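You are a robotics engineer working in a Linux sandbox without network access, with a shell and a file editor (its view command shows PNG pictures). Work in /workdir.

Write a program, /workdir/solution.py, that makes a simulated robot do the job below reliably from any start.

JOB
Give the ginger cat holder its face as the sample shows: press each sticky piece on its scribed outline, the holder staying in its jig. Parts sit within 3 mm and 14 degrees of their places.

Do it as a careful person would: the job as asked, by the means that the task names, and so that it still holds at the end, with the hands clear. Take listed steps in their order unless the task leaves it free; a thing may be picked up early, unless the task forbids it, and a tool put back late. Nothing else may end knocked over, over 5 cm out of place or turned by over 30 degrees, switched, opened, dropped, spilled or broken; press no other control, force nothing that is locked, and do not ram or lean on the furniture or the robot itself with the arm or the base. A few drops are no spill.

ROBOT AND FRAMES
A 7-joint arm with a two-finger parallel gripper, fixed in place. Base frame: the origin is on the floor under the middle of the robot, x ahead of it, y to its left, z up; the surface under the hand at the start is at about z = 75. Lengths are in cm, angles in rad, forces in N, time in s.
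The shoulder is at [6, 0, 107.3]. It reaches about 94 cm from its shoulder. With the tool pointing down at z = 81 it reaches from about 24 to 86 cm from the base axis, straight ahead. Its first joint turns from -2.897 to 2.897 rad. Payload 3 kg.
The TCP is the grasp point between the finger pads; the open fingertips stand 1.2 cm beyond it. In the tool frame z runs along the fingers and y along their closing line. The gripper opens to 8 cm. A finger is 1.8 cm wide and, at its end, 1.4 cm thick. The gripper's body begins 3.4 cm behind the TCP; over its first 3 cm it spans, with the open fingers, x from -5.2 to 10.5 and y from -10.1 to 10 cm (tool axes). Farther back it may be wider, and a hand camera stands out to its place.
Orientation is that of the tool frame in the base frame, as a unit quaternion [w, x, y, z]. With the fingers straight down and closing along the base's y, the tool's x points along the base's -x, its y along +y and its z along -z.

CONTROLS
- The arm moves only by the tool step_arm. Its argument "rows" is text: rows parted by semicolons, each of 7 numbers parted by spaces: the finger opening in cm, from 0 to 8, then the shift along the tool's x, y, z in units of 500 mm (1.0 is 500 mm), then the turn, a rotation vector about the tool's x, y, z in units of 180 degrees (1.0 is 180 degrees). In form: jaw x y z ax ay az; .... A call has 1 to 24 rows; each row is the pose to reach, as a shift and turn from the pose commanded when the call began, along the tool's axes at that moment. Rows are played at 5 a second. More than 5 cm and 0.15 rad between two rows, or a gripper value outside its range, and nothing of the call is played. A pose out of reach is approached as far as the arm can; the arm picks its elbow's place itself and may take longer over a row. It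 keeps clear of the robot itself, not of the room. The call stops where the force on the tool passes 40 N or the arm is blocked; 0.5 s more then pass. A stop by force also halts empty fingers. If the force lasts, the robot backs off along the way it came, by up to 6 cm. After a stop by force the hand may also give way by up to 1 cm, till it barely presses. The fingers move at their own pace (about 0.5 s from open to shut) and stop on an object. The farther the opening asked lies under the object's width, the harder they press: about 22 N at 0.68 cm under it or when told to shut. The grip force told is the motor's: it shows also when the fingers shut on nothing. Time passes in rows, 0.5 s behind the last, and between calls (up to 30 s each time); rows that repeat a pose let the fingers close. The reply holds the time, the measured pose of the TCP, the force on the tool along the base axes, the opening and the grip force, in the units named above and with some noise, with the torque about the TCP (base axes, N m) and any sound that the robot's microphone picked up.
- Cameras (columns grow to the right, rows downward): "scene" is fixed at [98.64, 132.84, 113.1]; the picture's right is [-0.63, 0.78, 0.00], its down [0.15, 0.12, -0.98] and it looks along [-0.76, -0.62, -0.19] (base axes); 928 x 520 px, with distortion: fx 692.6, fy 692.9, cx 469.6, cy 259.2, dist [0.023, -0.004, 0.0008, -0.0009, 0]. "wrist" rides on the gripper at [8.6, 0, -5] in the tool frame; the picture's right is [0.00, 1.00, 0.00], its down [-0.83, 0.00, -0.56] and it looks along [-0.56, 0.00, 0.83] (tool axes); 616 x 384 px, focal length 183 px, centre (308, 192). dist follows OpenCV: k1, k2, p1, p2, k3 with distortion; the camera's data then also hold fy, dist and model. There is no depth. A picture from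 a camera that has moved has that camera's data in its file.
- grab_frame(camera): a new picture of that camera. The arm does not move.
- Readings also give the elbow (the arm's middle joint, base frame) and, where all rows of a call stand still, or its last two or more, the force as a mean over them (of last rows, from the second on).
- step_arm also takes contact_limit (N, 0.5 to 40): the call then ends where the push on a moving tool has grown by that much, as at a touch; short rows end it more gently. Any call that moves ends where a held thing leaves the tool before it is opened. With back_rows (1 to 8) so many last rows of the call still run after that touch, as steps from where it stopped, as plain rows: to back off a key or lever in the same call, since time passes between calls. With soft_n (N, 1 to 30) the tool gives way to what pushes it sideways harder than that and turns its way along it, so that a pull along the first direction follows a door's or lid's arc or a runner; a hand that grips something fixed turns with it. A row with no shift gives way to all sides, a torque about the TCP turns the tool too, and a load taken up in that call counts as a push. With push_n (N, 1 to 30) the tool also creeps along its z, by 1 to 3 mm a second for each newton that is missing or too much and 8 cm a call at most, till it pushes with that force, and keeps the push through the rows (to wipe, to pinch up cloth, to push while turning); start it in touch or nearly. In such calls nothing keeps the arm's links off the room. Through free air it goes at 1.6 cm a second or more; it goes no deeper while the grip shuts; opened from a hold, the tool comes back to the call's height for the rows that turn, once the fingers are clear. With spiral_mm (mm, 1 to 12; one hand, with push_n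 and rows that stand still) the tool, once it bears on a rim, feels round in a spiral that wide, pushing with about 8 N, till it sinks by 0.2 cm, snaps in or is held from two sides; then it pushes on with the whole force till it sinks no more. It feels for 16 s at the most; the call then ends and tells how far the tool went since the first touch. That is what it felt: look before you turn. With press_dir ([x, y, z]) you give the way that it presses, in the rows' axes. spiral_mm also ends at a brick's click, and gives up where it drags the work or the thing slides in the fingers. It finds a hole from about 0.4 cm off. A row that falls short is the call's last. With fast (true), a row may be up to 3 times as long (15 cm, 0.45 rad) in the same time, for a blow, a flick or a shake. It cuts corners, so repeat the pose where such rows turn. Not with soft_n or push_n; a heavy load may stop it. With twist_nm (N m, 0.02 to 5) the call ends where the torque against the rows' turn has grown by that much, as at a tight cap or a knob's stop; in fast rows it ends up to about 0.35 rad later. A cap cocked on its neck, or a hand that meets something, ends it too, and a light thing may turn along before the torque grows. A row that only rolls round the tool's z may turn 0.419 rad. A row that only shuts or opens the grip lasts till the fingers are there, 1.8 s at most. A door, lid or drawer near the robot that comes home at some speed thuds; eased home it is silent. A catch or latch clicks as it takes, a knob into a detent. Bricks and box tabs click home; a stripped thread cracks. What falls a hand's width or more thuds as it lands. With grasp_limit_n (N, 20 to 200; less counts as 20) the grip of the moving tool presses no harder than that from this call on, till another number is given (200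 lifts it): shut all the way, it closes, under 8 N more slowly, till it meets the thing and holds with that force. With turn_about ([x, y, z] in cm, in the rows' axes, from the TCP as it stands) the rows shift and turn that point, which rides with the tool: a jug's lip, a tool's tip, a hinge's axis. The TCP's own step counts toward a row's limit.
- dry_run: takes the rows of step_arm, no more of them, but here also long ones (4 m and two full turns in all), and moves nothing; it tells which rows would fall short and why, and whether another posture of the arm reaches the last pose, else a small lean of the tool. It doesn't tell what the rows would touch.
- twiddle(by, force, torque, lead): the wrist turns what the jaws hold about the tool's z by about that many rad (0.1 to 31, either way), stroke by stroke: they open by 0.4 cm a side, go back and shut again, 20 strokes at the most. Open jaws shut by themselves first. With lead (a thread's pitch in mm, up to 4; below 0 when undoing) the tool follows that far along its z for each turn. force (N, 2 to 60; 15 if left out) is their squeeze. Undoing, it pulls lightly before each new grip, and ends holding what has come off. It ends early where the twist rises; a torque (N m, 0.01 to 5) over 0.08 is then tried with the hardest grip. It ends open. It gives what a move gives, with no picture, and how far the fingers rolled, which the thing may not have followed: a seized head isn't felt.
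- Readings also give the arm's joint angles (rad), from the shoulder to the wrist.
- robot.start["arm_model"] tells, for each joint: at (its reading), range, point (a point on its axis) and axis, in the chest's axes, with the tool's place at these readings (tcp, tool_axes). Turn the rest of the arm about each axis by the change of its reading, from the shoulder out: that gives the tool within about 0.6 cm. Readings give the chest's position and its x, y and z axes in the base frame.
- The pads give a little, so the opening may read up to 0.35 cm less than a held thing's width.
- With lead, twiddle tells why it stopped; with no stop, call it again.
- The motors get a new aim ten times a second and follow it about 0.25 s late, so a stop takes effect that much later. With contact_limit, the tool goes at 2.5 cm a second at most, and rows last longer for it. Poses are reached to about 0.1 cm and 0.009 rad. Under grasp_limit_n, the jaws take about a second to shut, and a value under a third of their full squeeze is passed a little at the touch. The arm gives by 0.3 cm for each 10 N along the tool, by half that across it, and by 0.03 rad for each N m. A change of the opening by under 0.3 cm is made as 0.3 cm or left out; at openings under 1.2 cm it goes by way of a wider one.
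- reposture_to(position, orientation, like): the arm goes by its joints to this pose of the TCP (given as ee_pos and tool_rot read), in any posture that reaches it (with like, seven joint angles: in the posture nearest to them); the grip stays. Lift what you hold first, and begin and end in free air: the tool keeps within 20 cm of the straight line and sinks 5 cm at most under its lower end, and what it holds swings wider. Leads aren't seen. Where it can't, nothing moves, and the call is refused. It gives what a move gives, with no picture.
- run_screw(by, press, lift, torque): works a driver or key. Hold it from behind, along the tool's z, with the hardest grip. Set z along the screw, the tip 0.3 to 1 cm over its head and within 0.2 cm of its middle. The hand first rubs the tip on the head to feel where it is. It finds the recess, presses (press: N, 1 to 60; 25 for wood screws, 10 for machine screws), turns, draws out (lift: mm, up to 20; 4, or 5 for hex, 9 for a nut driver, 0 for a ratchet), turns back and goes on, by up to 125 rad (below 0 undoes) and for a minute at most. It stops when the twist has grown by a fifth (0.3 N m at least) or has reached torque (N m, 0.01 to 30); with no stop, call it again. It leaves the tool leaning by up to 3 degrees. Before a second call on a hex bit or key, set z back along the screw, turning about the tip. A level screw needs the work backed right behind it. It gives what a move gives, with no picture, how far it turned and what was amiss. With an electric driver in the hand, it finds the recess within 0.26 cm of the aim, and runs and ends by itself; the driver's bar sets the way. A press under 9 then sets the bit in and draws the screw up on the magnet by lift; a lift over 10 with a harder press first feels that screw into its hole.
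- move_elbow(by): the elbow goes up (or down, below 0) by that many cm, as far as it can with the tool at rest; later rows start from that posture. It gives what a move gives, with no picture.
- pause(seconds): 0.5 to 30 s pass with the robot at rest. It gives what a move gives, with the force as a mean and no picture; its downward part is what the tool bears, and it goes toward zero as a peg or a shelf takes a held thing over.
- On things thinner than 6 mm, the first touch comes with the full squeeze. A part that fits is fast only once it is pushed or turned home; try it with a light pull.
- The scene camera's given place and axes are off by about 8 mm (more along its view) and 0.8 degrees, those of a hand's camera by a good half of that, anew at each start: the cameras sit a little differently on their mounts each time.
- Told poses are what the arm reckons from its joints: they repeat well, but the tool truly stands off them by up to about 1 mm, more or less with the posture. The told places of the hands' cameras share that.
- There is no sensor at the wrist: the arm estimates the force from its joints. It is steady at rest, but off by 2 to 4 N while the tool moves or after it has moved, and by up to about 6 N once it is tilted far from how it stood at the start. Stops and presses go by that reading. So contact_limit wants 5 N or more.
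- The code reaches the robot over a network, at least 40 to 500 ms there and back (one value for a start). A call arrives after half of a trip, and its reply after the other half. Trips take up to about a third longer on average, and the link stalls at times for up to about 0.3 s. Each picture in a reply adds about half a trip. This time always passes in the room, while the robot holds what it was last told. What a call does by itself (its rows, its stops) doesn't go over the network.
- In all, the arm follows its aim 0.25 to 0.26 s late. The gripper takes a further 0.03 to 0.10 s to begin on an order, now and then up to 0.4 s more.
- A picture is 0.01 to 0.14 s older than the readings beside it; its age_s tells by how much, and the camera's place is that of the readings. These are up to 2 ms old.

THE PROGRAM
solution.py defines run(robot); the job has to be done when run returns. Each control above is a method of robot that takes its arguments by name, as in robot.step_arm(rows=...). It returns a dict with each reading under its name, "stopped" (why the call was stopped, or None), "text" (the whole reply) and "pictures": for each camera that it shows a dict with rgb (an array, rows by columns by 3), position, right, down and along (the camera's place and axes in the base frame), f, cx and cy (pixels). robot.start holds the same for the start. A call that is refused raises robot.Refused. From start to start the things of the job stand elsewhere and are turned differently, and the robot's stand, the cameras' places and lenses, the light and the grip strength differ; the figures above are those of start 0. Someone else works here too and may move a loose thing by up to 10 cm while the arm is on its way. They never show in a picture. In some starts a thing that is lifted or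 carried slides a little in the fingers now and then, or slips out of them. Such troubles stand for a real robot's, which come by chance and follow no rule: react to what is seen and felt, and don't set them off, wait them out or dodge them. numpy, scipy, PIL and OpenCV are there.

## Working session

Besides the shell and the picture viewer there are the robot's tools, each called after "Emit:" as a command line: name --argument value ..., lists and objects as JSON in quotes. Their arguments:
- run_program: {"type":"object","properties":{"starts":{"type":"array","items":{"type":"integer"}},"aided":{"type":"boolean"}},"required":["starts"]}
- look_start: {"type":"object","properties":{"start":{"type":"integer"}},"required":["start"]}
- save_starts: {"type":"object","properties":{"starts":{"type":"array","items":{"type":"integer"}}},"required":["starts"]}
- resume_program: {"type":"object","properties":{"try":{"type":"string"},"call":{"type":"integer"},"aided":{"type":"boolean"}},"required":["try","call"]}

Start 0 reads:
clock: 0.0
ee_pos: [21.71, 36.32, 100.31]
tool_rot: [0.0, 0.0, 1.0, -0.002]
force: [0.0, 0.0, 0.0]
moment: [0.0, 0.0, 0.0]
finger_gap: 8.0
grasp_force: 0.1
joint angles: [1.141, -0.368, 0.021, 2.648, 0.009, 0.866, 1.155]
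elbow: [4.28, -3.29, 139.71]
chest position: [0.0, 0.01, 107.31]
chest axes: [[1.0, -0.0004, 0.0], [0.0004, 1.0, 0.0], [0.0, 0.0, 1.0]]
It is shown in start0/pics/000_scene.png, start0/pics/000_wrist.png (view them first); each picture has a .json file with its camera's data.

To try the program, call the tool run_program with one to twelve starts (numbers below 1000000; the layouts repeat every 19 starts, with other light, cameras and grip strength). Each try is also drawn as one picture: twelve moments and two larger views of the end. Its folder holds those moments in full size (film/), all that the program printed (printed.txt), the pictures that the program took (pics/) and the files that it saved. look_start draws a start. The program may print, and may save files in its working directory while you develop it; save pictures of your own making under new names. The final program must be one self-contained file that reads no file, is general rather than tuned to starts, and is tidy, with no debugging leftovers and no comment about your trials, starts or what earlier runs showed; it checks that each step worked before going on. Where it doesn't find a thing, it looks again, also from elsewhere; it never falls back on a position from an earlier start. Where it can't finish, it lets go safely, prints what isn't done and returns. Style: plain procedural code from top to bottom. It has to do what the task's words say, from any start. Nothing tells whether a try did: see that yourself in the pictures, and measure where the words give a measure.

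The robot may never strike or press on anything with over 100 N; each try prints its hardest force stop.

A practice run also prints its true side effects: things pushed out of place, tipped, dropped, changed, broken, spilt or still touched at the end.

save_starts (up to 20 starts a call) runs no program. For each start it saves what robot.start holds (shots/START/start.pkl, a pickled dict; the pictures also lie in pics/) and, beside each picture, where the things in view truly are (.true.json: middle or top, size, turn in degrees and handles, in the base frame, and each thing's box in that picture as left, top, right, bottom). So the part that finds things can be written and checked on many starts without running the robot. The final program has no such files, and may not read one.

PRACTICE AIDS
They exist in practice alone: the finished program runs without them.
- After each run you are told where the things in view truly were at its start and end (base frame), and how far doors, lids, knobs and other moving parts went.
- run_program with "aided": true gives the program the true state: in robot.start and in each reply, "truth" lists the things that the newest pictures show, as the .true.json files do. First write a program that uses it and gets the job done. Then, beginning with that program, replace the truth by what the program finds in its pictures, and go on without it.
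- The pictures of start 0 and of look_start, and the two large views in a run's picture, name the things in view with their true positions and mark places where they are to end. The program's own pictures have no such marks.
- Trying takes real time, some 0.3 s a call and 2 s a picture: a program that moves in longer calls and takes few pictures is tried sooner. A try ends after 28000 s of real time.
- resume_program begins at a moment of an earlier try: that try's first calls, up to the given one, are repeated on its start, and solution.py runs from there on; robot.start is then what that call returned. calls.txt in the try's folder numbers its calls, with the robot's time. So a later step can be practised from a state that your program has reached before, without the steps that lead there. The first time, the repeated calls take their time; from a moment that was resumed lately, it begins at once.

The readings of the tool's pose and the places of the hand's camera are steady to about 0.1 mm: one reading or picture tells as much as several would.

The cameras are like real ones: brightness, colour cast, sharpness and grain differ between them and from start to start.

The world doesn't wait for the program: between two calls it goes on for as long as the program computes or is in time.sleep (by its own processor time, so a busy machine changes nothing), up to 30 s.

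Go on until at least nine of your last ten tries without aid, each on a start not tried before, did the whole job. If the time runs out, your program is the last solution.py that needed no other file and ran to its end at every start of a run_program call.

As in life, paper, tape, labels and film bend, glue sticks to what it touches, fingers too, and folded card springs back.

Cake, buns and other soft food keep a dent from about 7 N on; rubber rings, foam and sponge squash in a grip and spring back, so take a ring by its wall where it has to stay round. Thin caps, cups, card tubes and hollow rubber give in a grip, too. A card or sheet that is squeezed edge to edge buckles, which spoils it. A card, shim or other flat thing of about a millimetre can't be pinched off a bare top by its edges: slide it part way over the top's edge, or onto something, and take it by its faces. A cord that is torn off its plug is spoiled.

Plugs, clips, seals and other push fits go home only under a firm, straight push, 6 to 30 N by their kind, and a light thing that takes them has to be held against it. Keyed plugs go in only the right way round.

```bash
cd /workdir; ls -laR . | head -50; cat start0/pics/*.json; nproc; free -g; python3 -c "import cv2, scipy, numpy; print(cv2.__version__, scipy.__version__, numpy.__version__)"
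```

```text
.:
total 16
drwxr-xr-x  4 agent agent 4096 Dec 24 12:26 .
drwxr-xr-x 22 root  root  4096 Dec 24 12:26 ..
drwxr-xr-x  2 agent agent 4096 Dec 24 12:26 pics
drwxr-xr-x  3 agent agent 4096 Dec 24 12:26 start0

./pics:
total 8
drwxr-xr-x 2 agent agent 4096 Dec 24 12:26 .
drwxr-xr-x 4 agent agent 4096 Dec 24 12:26 ..

./start0:
total 12
drwxr-xr-x 3 agent agent 4096 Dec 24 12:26 .
drwxr-xr-x 4 agent agent 4096 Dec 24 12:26 ..
drwxr-xr-x 2 agent agent 4096 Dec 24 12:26 pics

./start0/pics:
total 1004
drwxr-xr-x 2 agent agent   4096 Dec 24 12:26 .
drwxr-xr-x 3 agent agent   4096 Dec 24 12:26 ..
-rw-r--r-- 1 agent agent    273 Jan  1  1970 000_scene.json
-rw-r--r-- 1 agent agent 671016 Jan  1  1970 000_scene.png
-rw-r--r-- 1 agent agent    195 Jan  1  1970 000_wrist.json
-rw-r--r-- 1 agent agent 338170 Jan  1  1970 000_wrist.png
{"position": [98.64, 132.84, 113.1], "right": [-0.6302, 0.7765, 0.0], "down": [0.1485, 0.1206, -0.9815], "along": [-0.7621, -0.6185, -0.1913], "f": 692.6, "cx": 469.6, "cy": 259.2, "fy": 692.9, "dist": [0.023, -0.004, 0.0008, -0.0009, 0], "model": "radial", "age_s": 0.089}{"position": [13.06, 36.43, 105.31], "right": [-0.0006, 1.0, -0.0039], "down": [0.8284, 0.0027, 0.5602], "along": [0.5602, -0.0028, -0.8284], "f": 182.8, "cx": 308.0, "cy": 192.0, "age_s": 0.043}2
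               total        used        free      shared  buff/cache   available
Mem:               3           0           3           0           0           3
Swap:              0           0           0
4.12.0 1.16.1 2.3.5
```

View /workdir/start0/pics/000_scene.png

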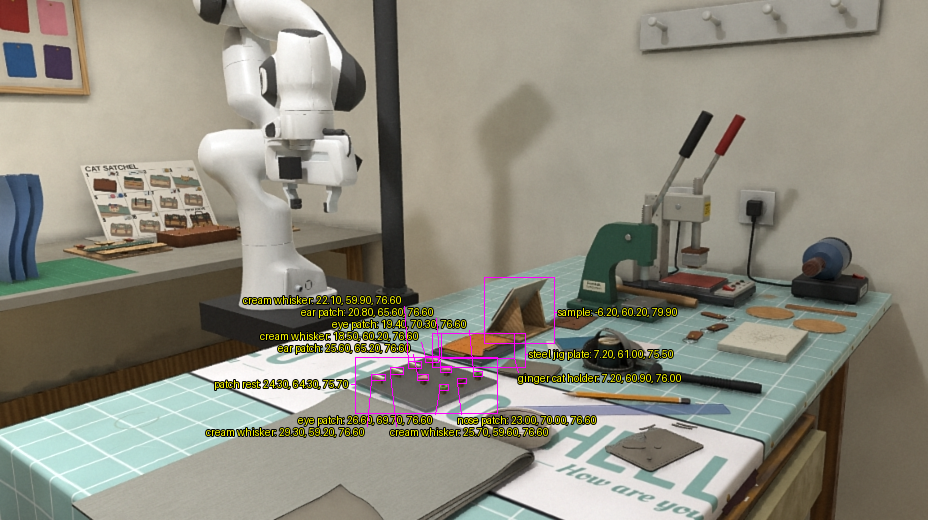

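View /workdir/start0/pics/000_wrist.png

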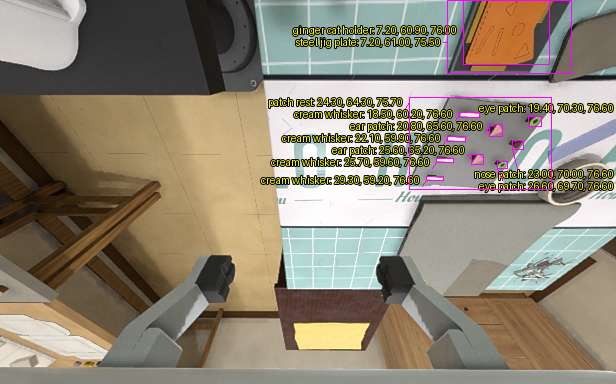

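Emit:
save_starts --starts '[0,1,2,3,4,5,6,7,8,9,10,11,12,13,14,15,16,17,18]'

```text
shots/0: start.pkl, pics/000_scene.true.json, pics/000_wrist.true.json
shots/1: start.pkl, pics/000_scene.true.json, pics/000_wrist.true.json
shots/2: start.pkl, pics/000_scene.true.json, pics/000_wrist.true.json
shots/3: start.pkl, pics/000_scene.true.json, pics/000_wrist.true.json
shots/4: start.pkl, pics/000_scene.true.json, pics/000_wrist.true.json
shots/5: start.pkl, pics/000_scene.true.json, pics/000_wrist.true.json
shots/6: start.pkl, pics/000_scene.true.json, pics/000_wrist.true.json
shots/7: start.pkl, pics/000_scene.true.json, pics/000_wrist.true.json
shots/8: start.pkl, pics/000_scene.true.json, pics/000_wrist.true.json
shots/9: start.pkl, pics/000_scene.true.json, pics/000_wrist.true.json
shots/10: start.pkl, pics/000_scene.true.json, pics/000_wrist.true.json
shots/11: start.pkl, pics/000_scene.true.json, pics/000_wrist.true.json
shots/12: start.pkl, pics/000_scene.true.json, pics/000_wrist.true.json
shots/13: start.pkl, pics/000_scene.true.json, pics/000_wrist.true.json
shots/14: start.pkl, pics/000_scene.true.json, pics/000_wrist.true.json
shots/15: start.pkl, pics/000_scene.true.json, pics/000_wrist.true.json
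shots/16: start.pkl, pics/000_scene.true.json, pics/000_wrist.true.json
shots/17: start.pkl, pics/000_scene.true.json, pics/000_wrist.true.json
shots/18: start.pkl, pics/000_scene.true.json, pics/000_wrist.true.json
```

Emit:
look_start --start 1

```text
clock: 0.0
ee_pos: [20.88, 40.43, 100.83]
tool_rot: [0.0, 0.0, 1.0, 0.001]
force: [0.0, 0.0, 0.0]
moment: [0.0, 0.0, 0.0]
finger_gap: 7.99
grasp_force: 0.1
joint angles: [1.215, -0.269, 0.003, 2.539, 0.002, 0.869, 1.218]
elbow: [5.81, -0.4, 140.01]
chest position: [-0.01, 0.0, 107.31]
chest axes: [[1.0, -0.0004, 0.0], [0.0004, 1.0, 0.0], [0.0, 0.0, 1.0]]
pictures: runs/002_start1/pics/000_scene.png, runs/002_start1/pics/000_wrist.png
```

```bash
cd /workdir; ls -R shots/0; cat shots/0/pics/000_wrist.true.json; echo; cat shots/0/pics/000_scene.true.json; python3 -c "
import pickle
s=pickle.load(open('shots/0/start.pkl','rb'))
for k,v in s.items():
    if k=='pictures':
        for c,p in v.items():
            print(c,{a:(b if a!='rgb' else b.shape) for a,b in p.items()})
    else: print(k,repr(v))
"
```

```text
shots/0:
pics
start.pkl

shots/0/pics:
000_scene.json
000_scene.png
000_scene.true.json
000_wrist.json
000_wrist.png
000_wrist.true.json
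{"time_s": 0.0, "things": [{"name": "nose patch", "centre": [23.0, 70.0, 76.6], "size": [1.2, 1.0, 0.3], "yaw": -5.0, "tilt": 0, "foot_top_z": [76.4, 76.7], "box": [512, 140, 523, 149]}, {"name": "eye patch", "centre": [19.4, 70.3, 76.6], "size": [1.3, 1.3, 0.3], "yaw": -5.0, "tilt": 0, "foot_top_z": [76.4, 76.7], "box": [528, 116, 541, 126]}, {"name": "eye patch", "centre": [26.6, 69.7, 76.6], "size": [1.3, 1.3, 0.3], "yaw": -5.0, "tilt": 0, "foot_top_z": [76.4, 76.7], "box": [497, 161, 507, 168]}, {"name": "ear patch", "centre": [20.8, 65.6, 76.6], "size": [1.7, 1.4, 0.3], "yaw": -5.0, "tilt": 0, "foot_top_z": [76.4, 76.7], "box": [489, 124, 502, 136]}, {"name": "ear patch", "centre": [25.6, 65.2, 76.6], "size": [1.7, 1.4, 0.3], "yaw": -5.0, "tilt": 0, "foot_top_z": [76.4, 76.7], "box": [471, 154, 483, 164]}, {"name": "cream whisker", "centre": [18.5, 60.2, 76.6], "size": [2.8, 0.5, 0.3], "yaw": 85.0, "tilt": 0, "foot_top_z": [76.4, 76.7], "box": [459, 112, 479, 117]}, {"name": "cream whisker", "centre": [22.1, 59.9, 76.6], "size": [2.8, 0.5, 0.3], "yaw": 85.0, "tilt": 0, "foot_top_z": [76.4, 76.7], "box": [447, 136, 465, 141]}, {"name": "cream whisker", "centre": [25.7, 59.6, 76.6], "size": [2.8, 0.5, 0.3], "yaw": 85.0, "tilt": 0, "foot_top_z": [76.4, 76.7], "box": [436, 158, 453, 162]}, {"name": "cream whisker", "centre": [29.3, 59.2, 76.6], "size": [2.8, 0.5, 0.3], "yaw": 85.0, "tilt": 0, "foot_top_z": [76.4, 76.7], "box": [426, 176, 443, 180]}, {"name": "ginger cat holder", "centre": [7.2, 60.9, 76.0], "size": [10.4, 8.5, 0.4], "yaw": 0.0, "tilt": 0, "foot_top_z": [75.8, 76.2], "box": [463, 0, 549, 64]}, {"name": "patch rest", "centre": [24.3, 64.3, 75.7], "size": [14.6, 15.8, 1.4], "yaw": -5.0, "tilt": 0, "foot_top_z": [75.0, 76.4], "box": [409, 97, 551, 189]}, {"name":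 "steel jig plate", "centre": [7.2, 61.0, 75.5], "size": [12.4, 10.8, 1.1], "yaw": 0.0, "tilt": 0, "foot_top_z": [75.0, 76.1], "box": [447, 0, 571, 73]}, {"name": "sample", "centre": [-6.2, 60.2, 79.9], "size": [11.0, 8.3, 9.9], "yaw": 0.0, "tilt": 0, "foot_top_z": [75.0, 84.9]}]}
{"time_s": 0.0, "things": [{"name": "nose patch", "centre": [23.0, 70.0, 76.6], "size": [1.2, 1.0, 0.3], "yaw": -5.0, "tilt": 0, "foot_top_z": [76.4, 76.7], "box": [457, 378, 466, 383]}, {"name": "eye patch", "centre": [19.4, 70.3, 76.6], "size": [1.3, 1.3, 0.3], "yaw": -5.0, "tilt": 0, "foot_top_z": [76.4, 76.7], "box": [473, 371, 482, 376]}, {"name": "eye patch", "centre": [26.6, 69.7, 76.6], "size": [1.3, 1.3, 0.3], "yaw": -5.0, "tilt": 0, "foot_top_z": [76.4, 76.7], "box": [439, 384, 448, 390]}, {"name": "ear patch", "centre": [20.8, 65.6, 76.6], "size": [1.7, 1.4, 0.3], "yaw": -5.0, "tilt": 0, "foot_top_z": [76.4, 76.7], "box": [440, 366, 451, 372]}, {"name": "ear patch", "centre": [25.6, 65.2, 76.6], "size": [1.7, 1.4, 0.3], "yaw": -5.0, "tilt": 0, "foot_top_z": [76.4, 76.7], "box": [417, 374, 428, 380]}, {"name": "cream whisker", "centre": [18.5, 60.2, 76.6], "size": [2.8, 0.5, 0.3], "yaw": 85.0, "tilt": 0, "foot_top_z": [76.4, 76.7], "box": [425, 356, 438, 362]}, {"name": "cream whisker", "centre": [22.1, 59.9, 76.6], "size": [2.8, 0.5, 0.3], "yaw": 85.0, "tilt": 0, "foot_top_z": [76.4, 76.7], "box": [408, 361, 421, 368]}, {"name": "cream whisker", "centre": [25.7, 59.6, 76.6], "size": [2.8, 0.5, 0.3], "yaw": 85.0, "tilt": 0, "foot_top_z": [76.4, 76.7], "box": [390, 367, 403, 374]}, {"name": "cream whisker", "centre": [29.3, 59.2, 76.6], "size": [2.8, 0.5, 0.3], "yaw": 85.0, "tilt": 0, "foot_top_z": [76.4, 76.7], "box": [371, 374, 385, 380]}, {"name": "ginger cat holder", "centre": [7.2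, 60.9, 76.0], "size": [10.4, 8.5, 0.4], "yaw": 0.0, "tilt": 0, "foot_top_z": [75.8, 76.2], "box": [441, 333, 514, 358]}, {"name": "patch rest", "centre": [24.3, 64.3, 75.7], "size": [14.6, 15.8, 1.4], "yaw": -5.0, "tilt": 0, "foot_top_z": [75.0, 76.4], "box": [355, 357, 497, 413]}, {"name": "steel jig plate", "centre": [7.2, 61.0, 75.5], "size": [12.4, 10.8, 1.1], "yaw": 0.0, "tilt": 0, "foot_top_z": [75.0, 76.1], "box": [432, 333, 525, 367]}, {"name": "sample", "centre": [-6.2, 60.2, 79.9], "size": [11.0, 8.3, 9.9], "yaw": 0.0, "tilt": 0, "foot_top_z": [75.0, 84.9], "box": [484, 277, 554, 343]}]}stopped None
text 'clock: 0.0\nee_pos: [21.71, 36.32, 100.31]\ntool_rot: [0.0, 0.0, 1.0, -0.002]\nforce: [0.0, 0.0, 0.0]\nmoment: [0.0, 0.0, 0.0]\nfinger_gap: 8.0\ngrasp_force: 0.1\njoint angles: [1.141, -0.368, 0.021, 2.648, 0.009, 0.866, 1.155]\nelbow: [4.28, -3.29, 139.71]\nchest position: [0.0, 0.01, 107.31]\nchest axes: [[1.0, -0.0004, 0.0], [0.0004, 1.0, 0.0], [0.0, 0.0, 1.0]]'
clock 0.0
ee_pos [21.71, 36.32, 100.31]
tool_rot [0.0, 0.0, 1.0, -0.002]
force [0.0, 0.0, 0.0]
moment [0.0, 0.0, 0.0]
finger_gap 8.0
grasp_force 0.1
joint angles [1.141, -0.368, 0.021, 2.648, 0.009, 0.866, 1.155]
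elbow [4.28, -3.29, 139.71]
chest position [0.0, 0.01, 107.31]
chest axes [[1.0, -0.0004, 0.0], [0.0004, 1.0, 0.0], [0.0, 0.0, 1.0]]
scene {'position': array([ 98.64, 132.84, 113.1 ]), 'right': array([-0.6302,  0.7765,  0.    ]), 'down': array([ 0.1485,  0.1206, -0.9815]), 'along': array([-0.7621, -0.6185, -0.1913]), 'f': 692.6, 'cx': 469.6, 'cy': 259.2, 'fy': 692.9, 'dist': array([ 0.023 , -0.004 ,  0.0008, -0.0009,  0.    ]), 'model': 'radial', 'age_s': 0.089, 'rgb': (520, 928, 3)}
wrist {'position': array([ 13.06,  36.43, 105.31]), 'right': array([-6.0e-04,  1.0e+00, -3.9e-03]), 'down': array([0.8284, 0.0027, 0.5602]), 'along': array([ 0.5602, -0.0028, -0.8284]), 'f': 182.8, 'cx': 308.0, 'cy': 192.0, 'age_s': 0.043, 'rgb': (384, 616, 3)}
arm_model {'at': [1.14214, -0.36844, 0.02147, 2.64732, 0.00908, 0.86586, 1.15523], 'range': [[-2.86234, 2.86234], [-1.72788, 1.72788], [-2.86234, 2.86234], [0.10472, 3.03687], [-2.86234, 2.86234], [-0.57596, 3.12414], [-3.64774, 2.07694]], 'point': [[6.0, 0.0, 0.0], [6.0, 0.0, 0.0], [1.27, -10.35, 29.48], [4.31, -3.28, 32.45], [18.16, 28.35, 13.74], [18.16, 28.35, 13.74], [21.7, 36.37, 3.01]], 'axis': [[0.0, 0.0, 1.0], [-0.9095, 0.4157, 0.0], [-0.1497, -0.3276, 0.9329], [-0.9176, 0.3974, -0.0077], [0.3065, 0.695, -0.6504], [-0.9153, 0.4029, -0.0008], [-0.0005, -0.0032, -1.0]], 'slides': [False, False, False, False, False, False, False], 'tcp': [21.7, 36.34, -6.99], 'tool_axes': [[-1.0, -0.0009, 0.0005], [-0.0009, 1.0, -0.0032], [-0.0005, -0.0032, -1.0]]}
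```

View /workdir/runs/002_start1/pics/000_scene.png

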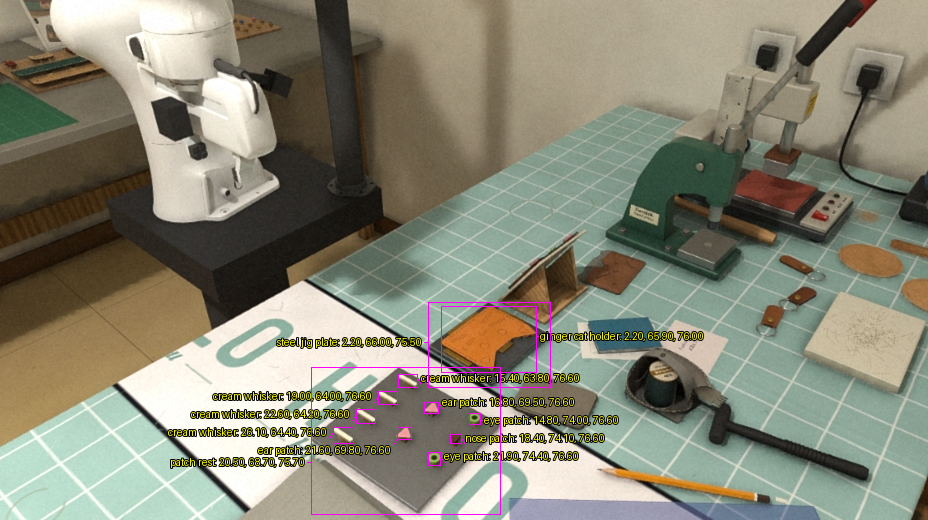

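View /workdir/runs/002_start1/pics/000_wrist.png

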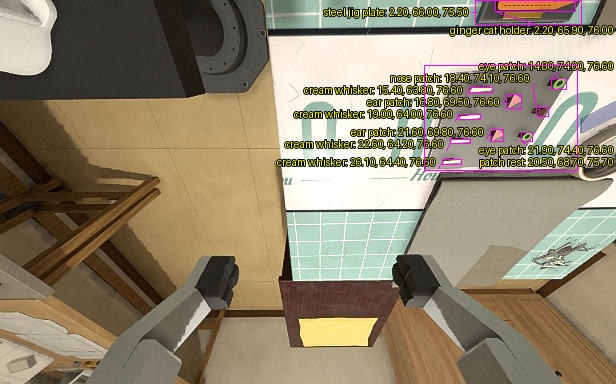

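```bash
cd /workdir; cat > tab.py <<'E'
import pickle, json, numpy as np, cv2
ims=[];sc=[]
for i in range(19):
    s=pickle.load(open(f'shots/{i}/start.pkl','rb'))
    t=json.load(open(f'shots/{i}/pics/000_scene.true.json'))['things']
    t2=json.load(open(f'shots/{i}/pics/000_wrist.true.json'))['things']
    if len(t2)>len(t): t=t2
    print(i,s['ee_pos'],s['tool_rot'],'f',s['pictures']['wrist']['f'],s['pictures']['scene']['position'],s['pictures']['scene']['f'], s['joint angles'])
    for x in t:
        print('    ',x['name'],x['centre'],x['size'],x['yaw'],x['foot_top_z']) if i<6 or 'whisk' not in x['name'] and 'patch' not in x['name'][3:] else None
    ims.append(s['pictures']['wrist']['rgb']); sc.append(cv2.resize(s['pictures']['scene']['rgb'],(616,345),interpolation=cv2.INTER_AREA))
ims.append(ims[0]*0); sc.append(sc[0]*0)
for n,l in (('w',ims),('s',sc)):
  for k in range(2):
    m=np.vstack([np.hstack(l[k*10+r*3:k*10+r*3+3]) for r in range(3)])
    cv2.imwrite(f'pics/m{n}{k}.png',m[...,::-1])
E
python3 tab.py
```

```text
0 [21.71, 36.32, 100.31] [0.0, 0.0, 1.0, -0.002] f 182.8 [ 98.64 132.84 113.1 ] 692.6 [1.141, -0.368, 0.021, 2.648, 0.009, 0.866, 1.155]
     nose patch [23.0, 70.0, 76.6] [1.2, 1.0, 0.3] -5.0 [76.4, 76.7]
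     eye patch [19.4, 70.3, 76.6] [1.3, 1.3, 0.3] -5.0 [76.4, 76.7]
     eye patch [26.6, 69.7, 76.6] [1.3, 1.3, 0.3] -5.0 [76.4, 76.7]
     ear patch [20.8, 65.6, 76.6] [1.7, 1.4, 0.3] -5.0 [76.4, 76.7]
     ear patch [25.6, 65.2, 76.6] [1.7, 1.4, 0.3] -5.0 [76.4, 76.7]
     cream whisker [18.5, 60.2, 76.6] [2.8, 0.5, 0.3] 85.0 [76.4, 76.7]
     cream whisker [22.1, 59.9, 76.6] [2.8, 0.5, 0.3] 85.0 [76.4, 76.7]
     cream whisker [25.7, 59.6, 76.6] [2.8, 0.5, 0.3] 85.0 [76.4, 76.7]
     cream whisker [29.3, 59.2, 76.6] [2.8, 0.5, 0.3] 85.0 [76.4, 76.7]
     ginger cat holder [7.2, 60.9, 76.0] [10.4, 8.5, 0.4] 0.0 [75.8, 76.2]
     patch rest [24.3, 64.3, 75.7] [14.6, 15.8, 1.4] -5.0 [75.0, 76.4]
     steel jig plate [7.2, 61.0, 75.5] [12.4, 10.8, 1.1] 0.0 [75.0, 76.1]
     sample [-6.2, 60.2, 79.9] [11.0, 8.3, 9.9] 0.0 [75.0, 84.9]
1 [20.88, 40.43, 100.83] [0.0, 0.0, 1.0, 0.001] f 182.8 [ 57.97 110.38 135.53] 692.6 [1.215, -0.269, 0.003, 2.539, 0.002, 0.869, 1.218]
     nose patch [18.4, 74.1, 76.6] [1.2, 1.0, 0.3] 3.0 [76.4, 76.7]
     eye patch [14.8, 74.0, 76.6] [1.3, 1.3, 0.3] 3.0 [76.4, 76.7]
     eye patch [21.9, 74.4, 76.6] [1.3, 1.3, 0.3] 3.0 [76.4, 76.7]
     ear patch [16.8, 69.5, 76.6] [1.7, 1.4, 0.3] 3.0 [76.4, 76.7]
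     ear patch [21.6, 69.8, 76.6] [1.7, 1.4, 0.3] 3.0 [76.4, 76.7]
     cream whisker [15.4, 63.8, 76.6] [2.8, 0.5, 0.3] 93.0 [76.4, 76.7]
     cream whisker [19.0, 64.0, 76.6] [2.8, 0.5, 0.3] 93.0 [76.4, 76.7]
     cream whisker [22.6, 64.2, 76.6] [2.8, 0.5, 0.3] 93.0 [76.4, 76.7]
     cream whisker [26.1, 64.4, 76.6] [2.8, 0.5, 0.3] 93.0 [76.4, 76.7]
     patch rest [20.5, 68.7, 75.7] [14.6, 15.8, 1.4] 3.0 [75.0, 76.4]
     ginger cat holder [2.2, 65.9, 76.0] [10.4, 8.5, 0.4] 0.0 [75.8, 76.2]
     steel jig plate [2.2, 66.0, 75.5] [12.4, 10.8, 1.1] 0.0 [75.0, 76.1]
2 [37.05, 29.09, 108.45] [0.0, 0.0, 1.0, 0.0] f 182.8 [-60.45 116.87 110.48] 692.6 [0.735, -0.38, 0.017, 2.433, 0.007, 1.089, 0.749]
     nose patch [18.6, 74.6, 76.6] [1.2, 1.0, 0.3] -5.0 [76.4, 76.7]
     eye patch [15.0, 75.0, 76.6] [1.3, 1.3, 0.3] -5.0 [76.4, 76.7]
     eye patch [22.2, 74.3, 76.6] [1.3, 1.3, 0.3] -5.0 [76.4, 76.7]
     ear patch [16.4, 70.2, 76.6] [1.7, 1.4, 0.3] -5.0 [76.4, 76.7]
     ear patch [21.2, 69.8, 76.6] [1.7, 1.4, 0.3] -5.0 [76.4, 76.7]
     cream whisker [14.1, 64.8, 76.6] [2.8, 0.5, 0.3] 85.0 [76.4, 76.7]
     cream whisker [17.7, 64.5, 76.6] [2.8, 0.5, 0.3] 85.0 [76.4, 76.7]
     cream whisker [21.3, 64.2, 76.6] [2.8, 0.5, 0.3] 85.0 [76.4, 76.7]
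     cream whisker [24.9, 63.8, 76.6] [2.8, 0.5, 0.3] 85.0 [76.4, 76.7]
3 [-19.57, 47.82, 100.5] [0.0, 0.0, 1.0, 0.0] f 182.8 [ 67.39  99.48 119.07] 692.6 [2.157, 0.058, -0.096, 2.176, 0.007, 0.906, 2.056]
     nose patch [17.8, 64.7, 76.6] [1.2, 1.0, 0.3] 0.0 [76.4, 76.7]
     eye patch [14.2, 64.8, 76.6] [1.3, 1.3, 0.3] 0.0 [76.4, 76.7]
     eye patch [21.4, 64.8, 76.6] [1.3, 1.3, 0.3] 0.0 [76.4, 76.7]
     ear patch [16.0, 60.2, 76.6] [1.7, 1.4, 0.3] 0.0 [76.4, 76.7]
     ear patch [20.8, 60.2, 76.6] [1.7, 1.4, 0.3] 0.0 [76.4, 76.7]
     cream whisker [14.2, 54.6, 76.6] [2.8, 0.5, 0.3] 90.0 [76.4, 76.7]
     cream whisker [17.8, 54.6, 76.6] [2.8, 0.5, 0.3] 90.0 [76.4, 76.7]
     cream whisker [21.4, 54.6, 76.6] [2.8, 0.5, 0.3] 90.0 [76.4, 76.7]
     cream whisker [25.0, 54.6, 76.6] [2.8, 0.5, 0.3] 90.0 [76.4, 76.7]
     sample [-11.2, 55.2, 79.9] [11.0, 8.3, 9.9] 0.0 [75.0, 84.9]
     brown whisker [-20.4, 59.4, 75.6] [2.6, 0.5, 0.3] 164.0 [75.4, 75.8]
     brown whisker [-25.4, 58.8, 75.6] [2.6, 0.5, 0.3] 28.0 [75.4, 75.8]
     brown nose [-23.0, 60.1, 75.5] [0.9, 0.8, 0.1] -174.0 [75.4, 75.5]
     brown cat holder [-23.0, 59.4, 75.3] [10.2, 7.5, 0.7] -174.0 [75.0, 75.7]
     brown whisker [-20.6, 61.3, 75.6] [2.6, 0.5, 0.3] 28.0 [75.4, 75.8]Traceback (most recent call last):
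  File "/workdir/tab.py", line 10, in <module>
    print('    ',x['name'],x['centre'],x['size'],x['yaw'],x['foot_top_z']) if i<6 or 'whisk' not in x['name'] and 'patch' not in x['name'][3:] else None
                                       ~^^^^^^^^
KeyError: 'size'
```

View /workdir/pics/mw0.png

```text
The path /workdir/pics/mw0.png does not exist. Please provide a valid path.
```

View /workdir/pics/ms0.png

```text
The path /workdir/pics/ms0.png does not exist. Please provide a valid path.
```

```bash
cd /workdir; cat > tab.py <<'E'
import pickle, json, numpy as np, cv2
ims=[];sc=[]
for i in range(19):
    s=pickle.load(open(f'shots/{i}/start.pkl','rb'))
    t=json.load(open(f'shots/{i}/pics/000_scene.true.json'))['things']
    t2=json.load(open(f'shots/{i}/pics/000_wrist.true.json'))['things']
    print(i,s['ee_pos'],s['tool_rot'],'f',s['pictures']['wrist']['f'],s['pictures']['scene']['position'],s['pictures']['scene']['f'], s['chest position'][2])
    seen=set()
    for x in t+t2:
        if x['name'] in seen: continue
        seen.add(x['name'])
        if x['name'] in('patch rest','ginger cat holder','sample','brown cat holder'):
            print('    ',x['name'],x.get('centre'),x.get('size'),x.get('yaw'),x.get('foot_top_z'))
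    if i==3: print([x for x in t+t2 if 'size' not in x]); print(seen)
    ims.append(s['pictures']['wrist']['rgb']); sc.append(cv2.resize(s['pictures']['scene']['rgb'],(616,345),interpolation=cv2.INTER_AREA))
ims.append(ims[0]*0); sc.append(sc[0]*0)
for n,l in (('w',ims),('s',sc)):
  for k in range(2):
    m=np.vstack([np.hstack(l[k*10+r*3:k*10+r*3+3]) for r in range(3)])
    cv2.imwrite(f'pics/m{n}{k}.png',m[...,::-1])
E
python3 tab.py
```

```text
0 [21.71, 36.32, 100.31] [0.0, 0.0, 1.0, -0.002] f 182.8 [ 98.64 132.84 113.1 ] 692.6 107.31
     ginger cat holder [7.2, 60.9, 76.0] [10.4, 8.5, 0.4] 0.0 [75.8, 76.2]
     patch rest [24.3, 64.3, 75.7] [14.6, 15.8, 1.4] -5.0 [75.0, 76.4]
     sample [-6.2, 60.2, 79.9] [11.0, 8.3, 9.9] 0.0 [75.0, 84.9]
1 [20.88, 40.43, 100.83] [0.0, 0.0, 1.0, 0.001] f 182.8 [ 57.97 110.38 135.53] 692.6 107.31
     patch rest [20.5, 68.7, 75.7] [14.6, 15.8, 1.4] 3.0 [75.0, 76.4]
     ginger cat holder [2.2, 65.9, 76.0] [10.4, 8.5, 0.4] 0.0 [75.8, 76.2]
2 [37.05, 29.09, 108.45] [0.0, 0.0, 1.0, 0.0] f 182.8 [-60.45 116.87 110.48] 692.6 107.3
3 [-19.57, 47.82, 100.5] [0.0, 0.0, 1.0, 0.0] f 182.8 [ 67.39  99.48 119.07] 692.6 107.29
     sample [-11.2, 55.2, 79.9] [11.0, 8.3, 9.9] 0.0 [75.0, 84.9]
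     brown cat holder [-23.0, 59.4, 75.3] [10.2, 7.5, 0.7] -174.0 [75.0, 75.7]
[{'name': 'rivet press ram', 'centre': [-35.0, 69.0, 89.5], 'moves': 'slides', 'axis': [0.0, 0.0, -1.0], 'now': -0.0, 'shut_open': [0.0, 2.6], 'box': [604, 142, 623, 245]}, {'name': 'rivet press ram', 'centre': [-35.0, 69.0, 89.5], 'moves': 'slides', 'axis': [0.0, 0.0, -1.0], 'now': -0.0, 'shut_open': [0.0, 2.6]}]
{'rivet press ram', 'ear patch', 'brown whisker', 'brown nose', 'eye patch', 'brown cat holder', 'sample', 'cream whisker', 'nose patch'}
4 [-15.42, 46.01, 106.7] [0.0, 0.0, 1.0, 0.0] f 182.8 [ 70.1   99.92 117.6 ] 692.6 107.28
     sample [-11.2, 55.2, 79.9] [11.0, 8.3, 9.9] 0.0 [75.0, 84.9]
     brown cat holder [-23.0, 59.4, 75.3] [10.2, 7.5, 0.7] -174.0 [75.0, 75.7]
5 [-18.07, 45.0, 106.81] [0.0, 0.0, 1.0, 0.0] f 182.8 [ 63.88 123.92 123.3 ] 692.6 107.28
     sample [-6.2, 65.1, 79.9] [11.0, 8.3, 9.9] 0.0 [75.0, 84.9]
     brown cat holder [-18.0, 69.4, 75.3] [10.2, 7.5, 0.7] -174.0 [75.0, 75.7]
     ginger cat holder [7.2, 65.9, 76.0] [10.4, 8.5, 0.4] 0.0 [75.8, 76.2]
6 [39.21, 28.55, 108.05] [0.0, 0.001, 1.0, 0.0] f 182.8 [ 70.57 118.57 128.24] 692.6 107.3
7 [39.79, 10.11, 110.01] [0.0, 0.0, 1.0, 0.0] f 182.8 [133.05  41.01 107.58] 692.6 107.28
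8 [-15.51, 46.01, 105.57] [0.0, -0.001, 1.0, 0.0] f 182.8 [ 64.23 113.39 111.75] 692.6 107.3
     sample [-11.2, 55.2, 79.9] [11.0, 8.3, 9.9] 0.0 [75.0, 84.9]
     brown cat holder [-23.0, 59.4, 75.3] [10.2, 7.5, 0.7] -174.0 [75.0, 75.7]
9 [45.53, 29.13, 109.35] [0.0, 0.0, 1.0, 0.0] f 182.8 [110.22  40.99 137.79] 692.6 107.29
     patch rest [55.6, 36.3, 75.7] [14.6, 15.8, 1.4] -45.0 [75.0, 76.4]
     ginger cat holder [41.1, 45.1, 76.0] [10.4, 8.5, 0.4] -45.0 [75.8, 76.2]
10 [-13.55, 52.87, 102.34] [0.0, 0.0, 1.0, 0.0] f 182.8 [ 73.32 109.44 108.34] 692.6 107.3
     sample [-6.2, 55.2, 79.9] [11.0, 8.3, 9.9] 0.0 [75.0, 84.9]
     brown cat holder [-18.0, 59.4, 75.3] [10.2, 7.5, 0.7] -174.0 [75.0, 75.7]
11 [35.97, 32.56, 104.3] [0.0, 0.0, 1.0, 0.0] f 182.8 [-48.74 100.59 133.55] 692.6 107.3
     patch rest [24.9, 61.0, 75.7] [14.6, 15.8, 1.4] 2.0 [75.0, 76.4]
12 [40.8, 18.18, 106.7] [0.0, 0.0, 1.0, 0.0] f 182.8 [ 76.61 103.82 138.55] 692.6 107.3
13 [32.6, -35.9, 108.49] [0.0, -0.001, 1.0, 0.002] f 182.8 [107.18 -65.17 142.51] 692.6 107.3
14 [-17.13, 45.29, 108.42] [0.0, 0.0, 1.0, 0.0] f 182.8 [ 70.23 128.9  109.73] 692.6 107.3
     sample [-1.2, 65.1, 79.9] [11.0, 8.3, 9.9] 0.0 [75.0, 84.9]
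     brown cat holder [-13.0, 69.4, 75.3] [10.2, 7.5, 0.7] -174.0 [75.0, 75.7]
15 [19.87, 32.01, 104.52] [0.0, 0.0, 1.0, -0.001] f 182.8 [ 59.58 116.81 106.47] 692.6 107.29
     patch rest [19.7, 60.3, 75.7] [14.6, 15.8, 1.4] -5.0 [75.0, 76.4]
     ginger cat holder [2.2, 55.9, 76.0] [10.4, 8.5, 0.4] 0.0 [75.8, 76.2]
16 [5.65, 37.21, 102.0] [-0.001, 0.0, 1.0, 0.002] f 182.8 [ 56.49 123.39 122.62] 692.6 107.31
     ginger cat holder [2.2, 65.9, 76.0] [10.4, 8.5, 0.4] 0.0 [75.8, 76.2]
     sample [-11.2, 65.2, 79.9] [11.0, 8.3, 9.9] 0.0 [75.0, 84.9]
     patch rest [20.3, 69.7, 75.7] [14.6, 15.8, 1.4] -2.0 [75.0, 76.4]
17 [36.99, 22.94, 109.1] [0.0, 0.0, 1.0, 0.0] f 182.8 [ 82.82 103.03 125.29] 692.6 107.3
18 [12.53, 38.74, 99.26] [0.0, 0.001, 1.0, -0.001] f 182.8 [-28.76  99.19 151.96] 692.6 107.3
     ginger cat holder [7.2, 60.9, 76.0] [10.4, 8.5, 0.4] 0.0 [75.8, 76.2]
     sample [-6.2, 60.2, 79.9] [11.0, 8.3, 9.9] 0.0 [75.0, 84.9]
     patch rest [25.0, 65.2, 75.7] [14.6, 15.8, 1.4] 6.0 [75.0, 76.4]
```

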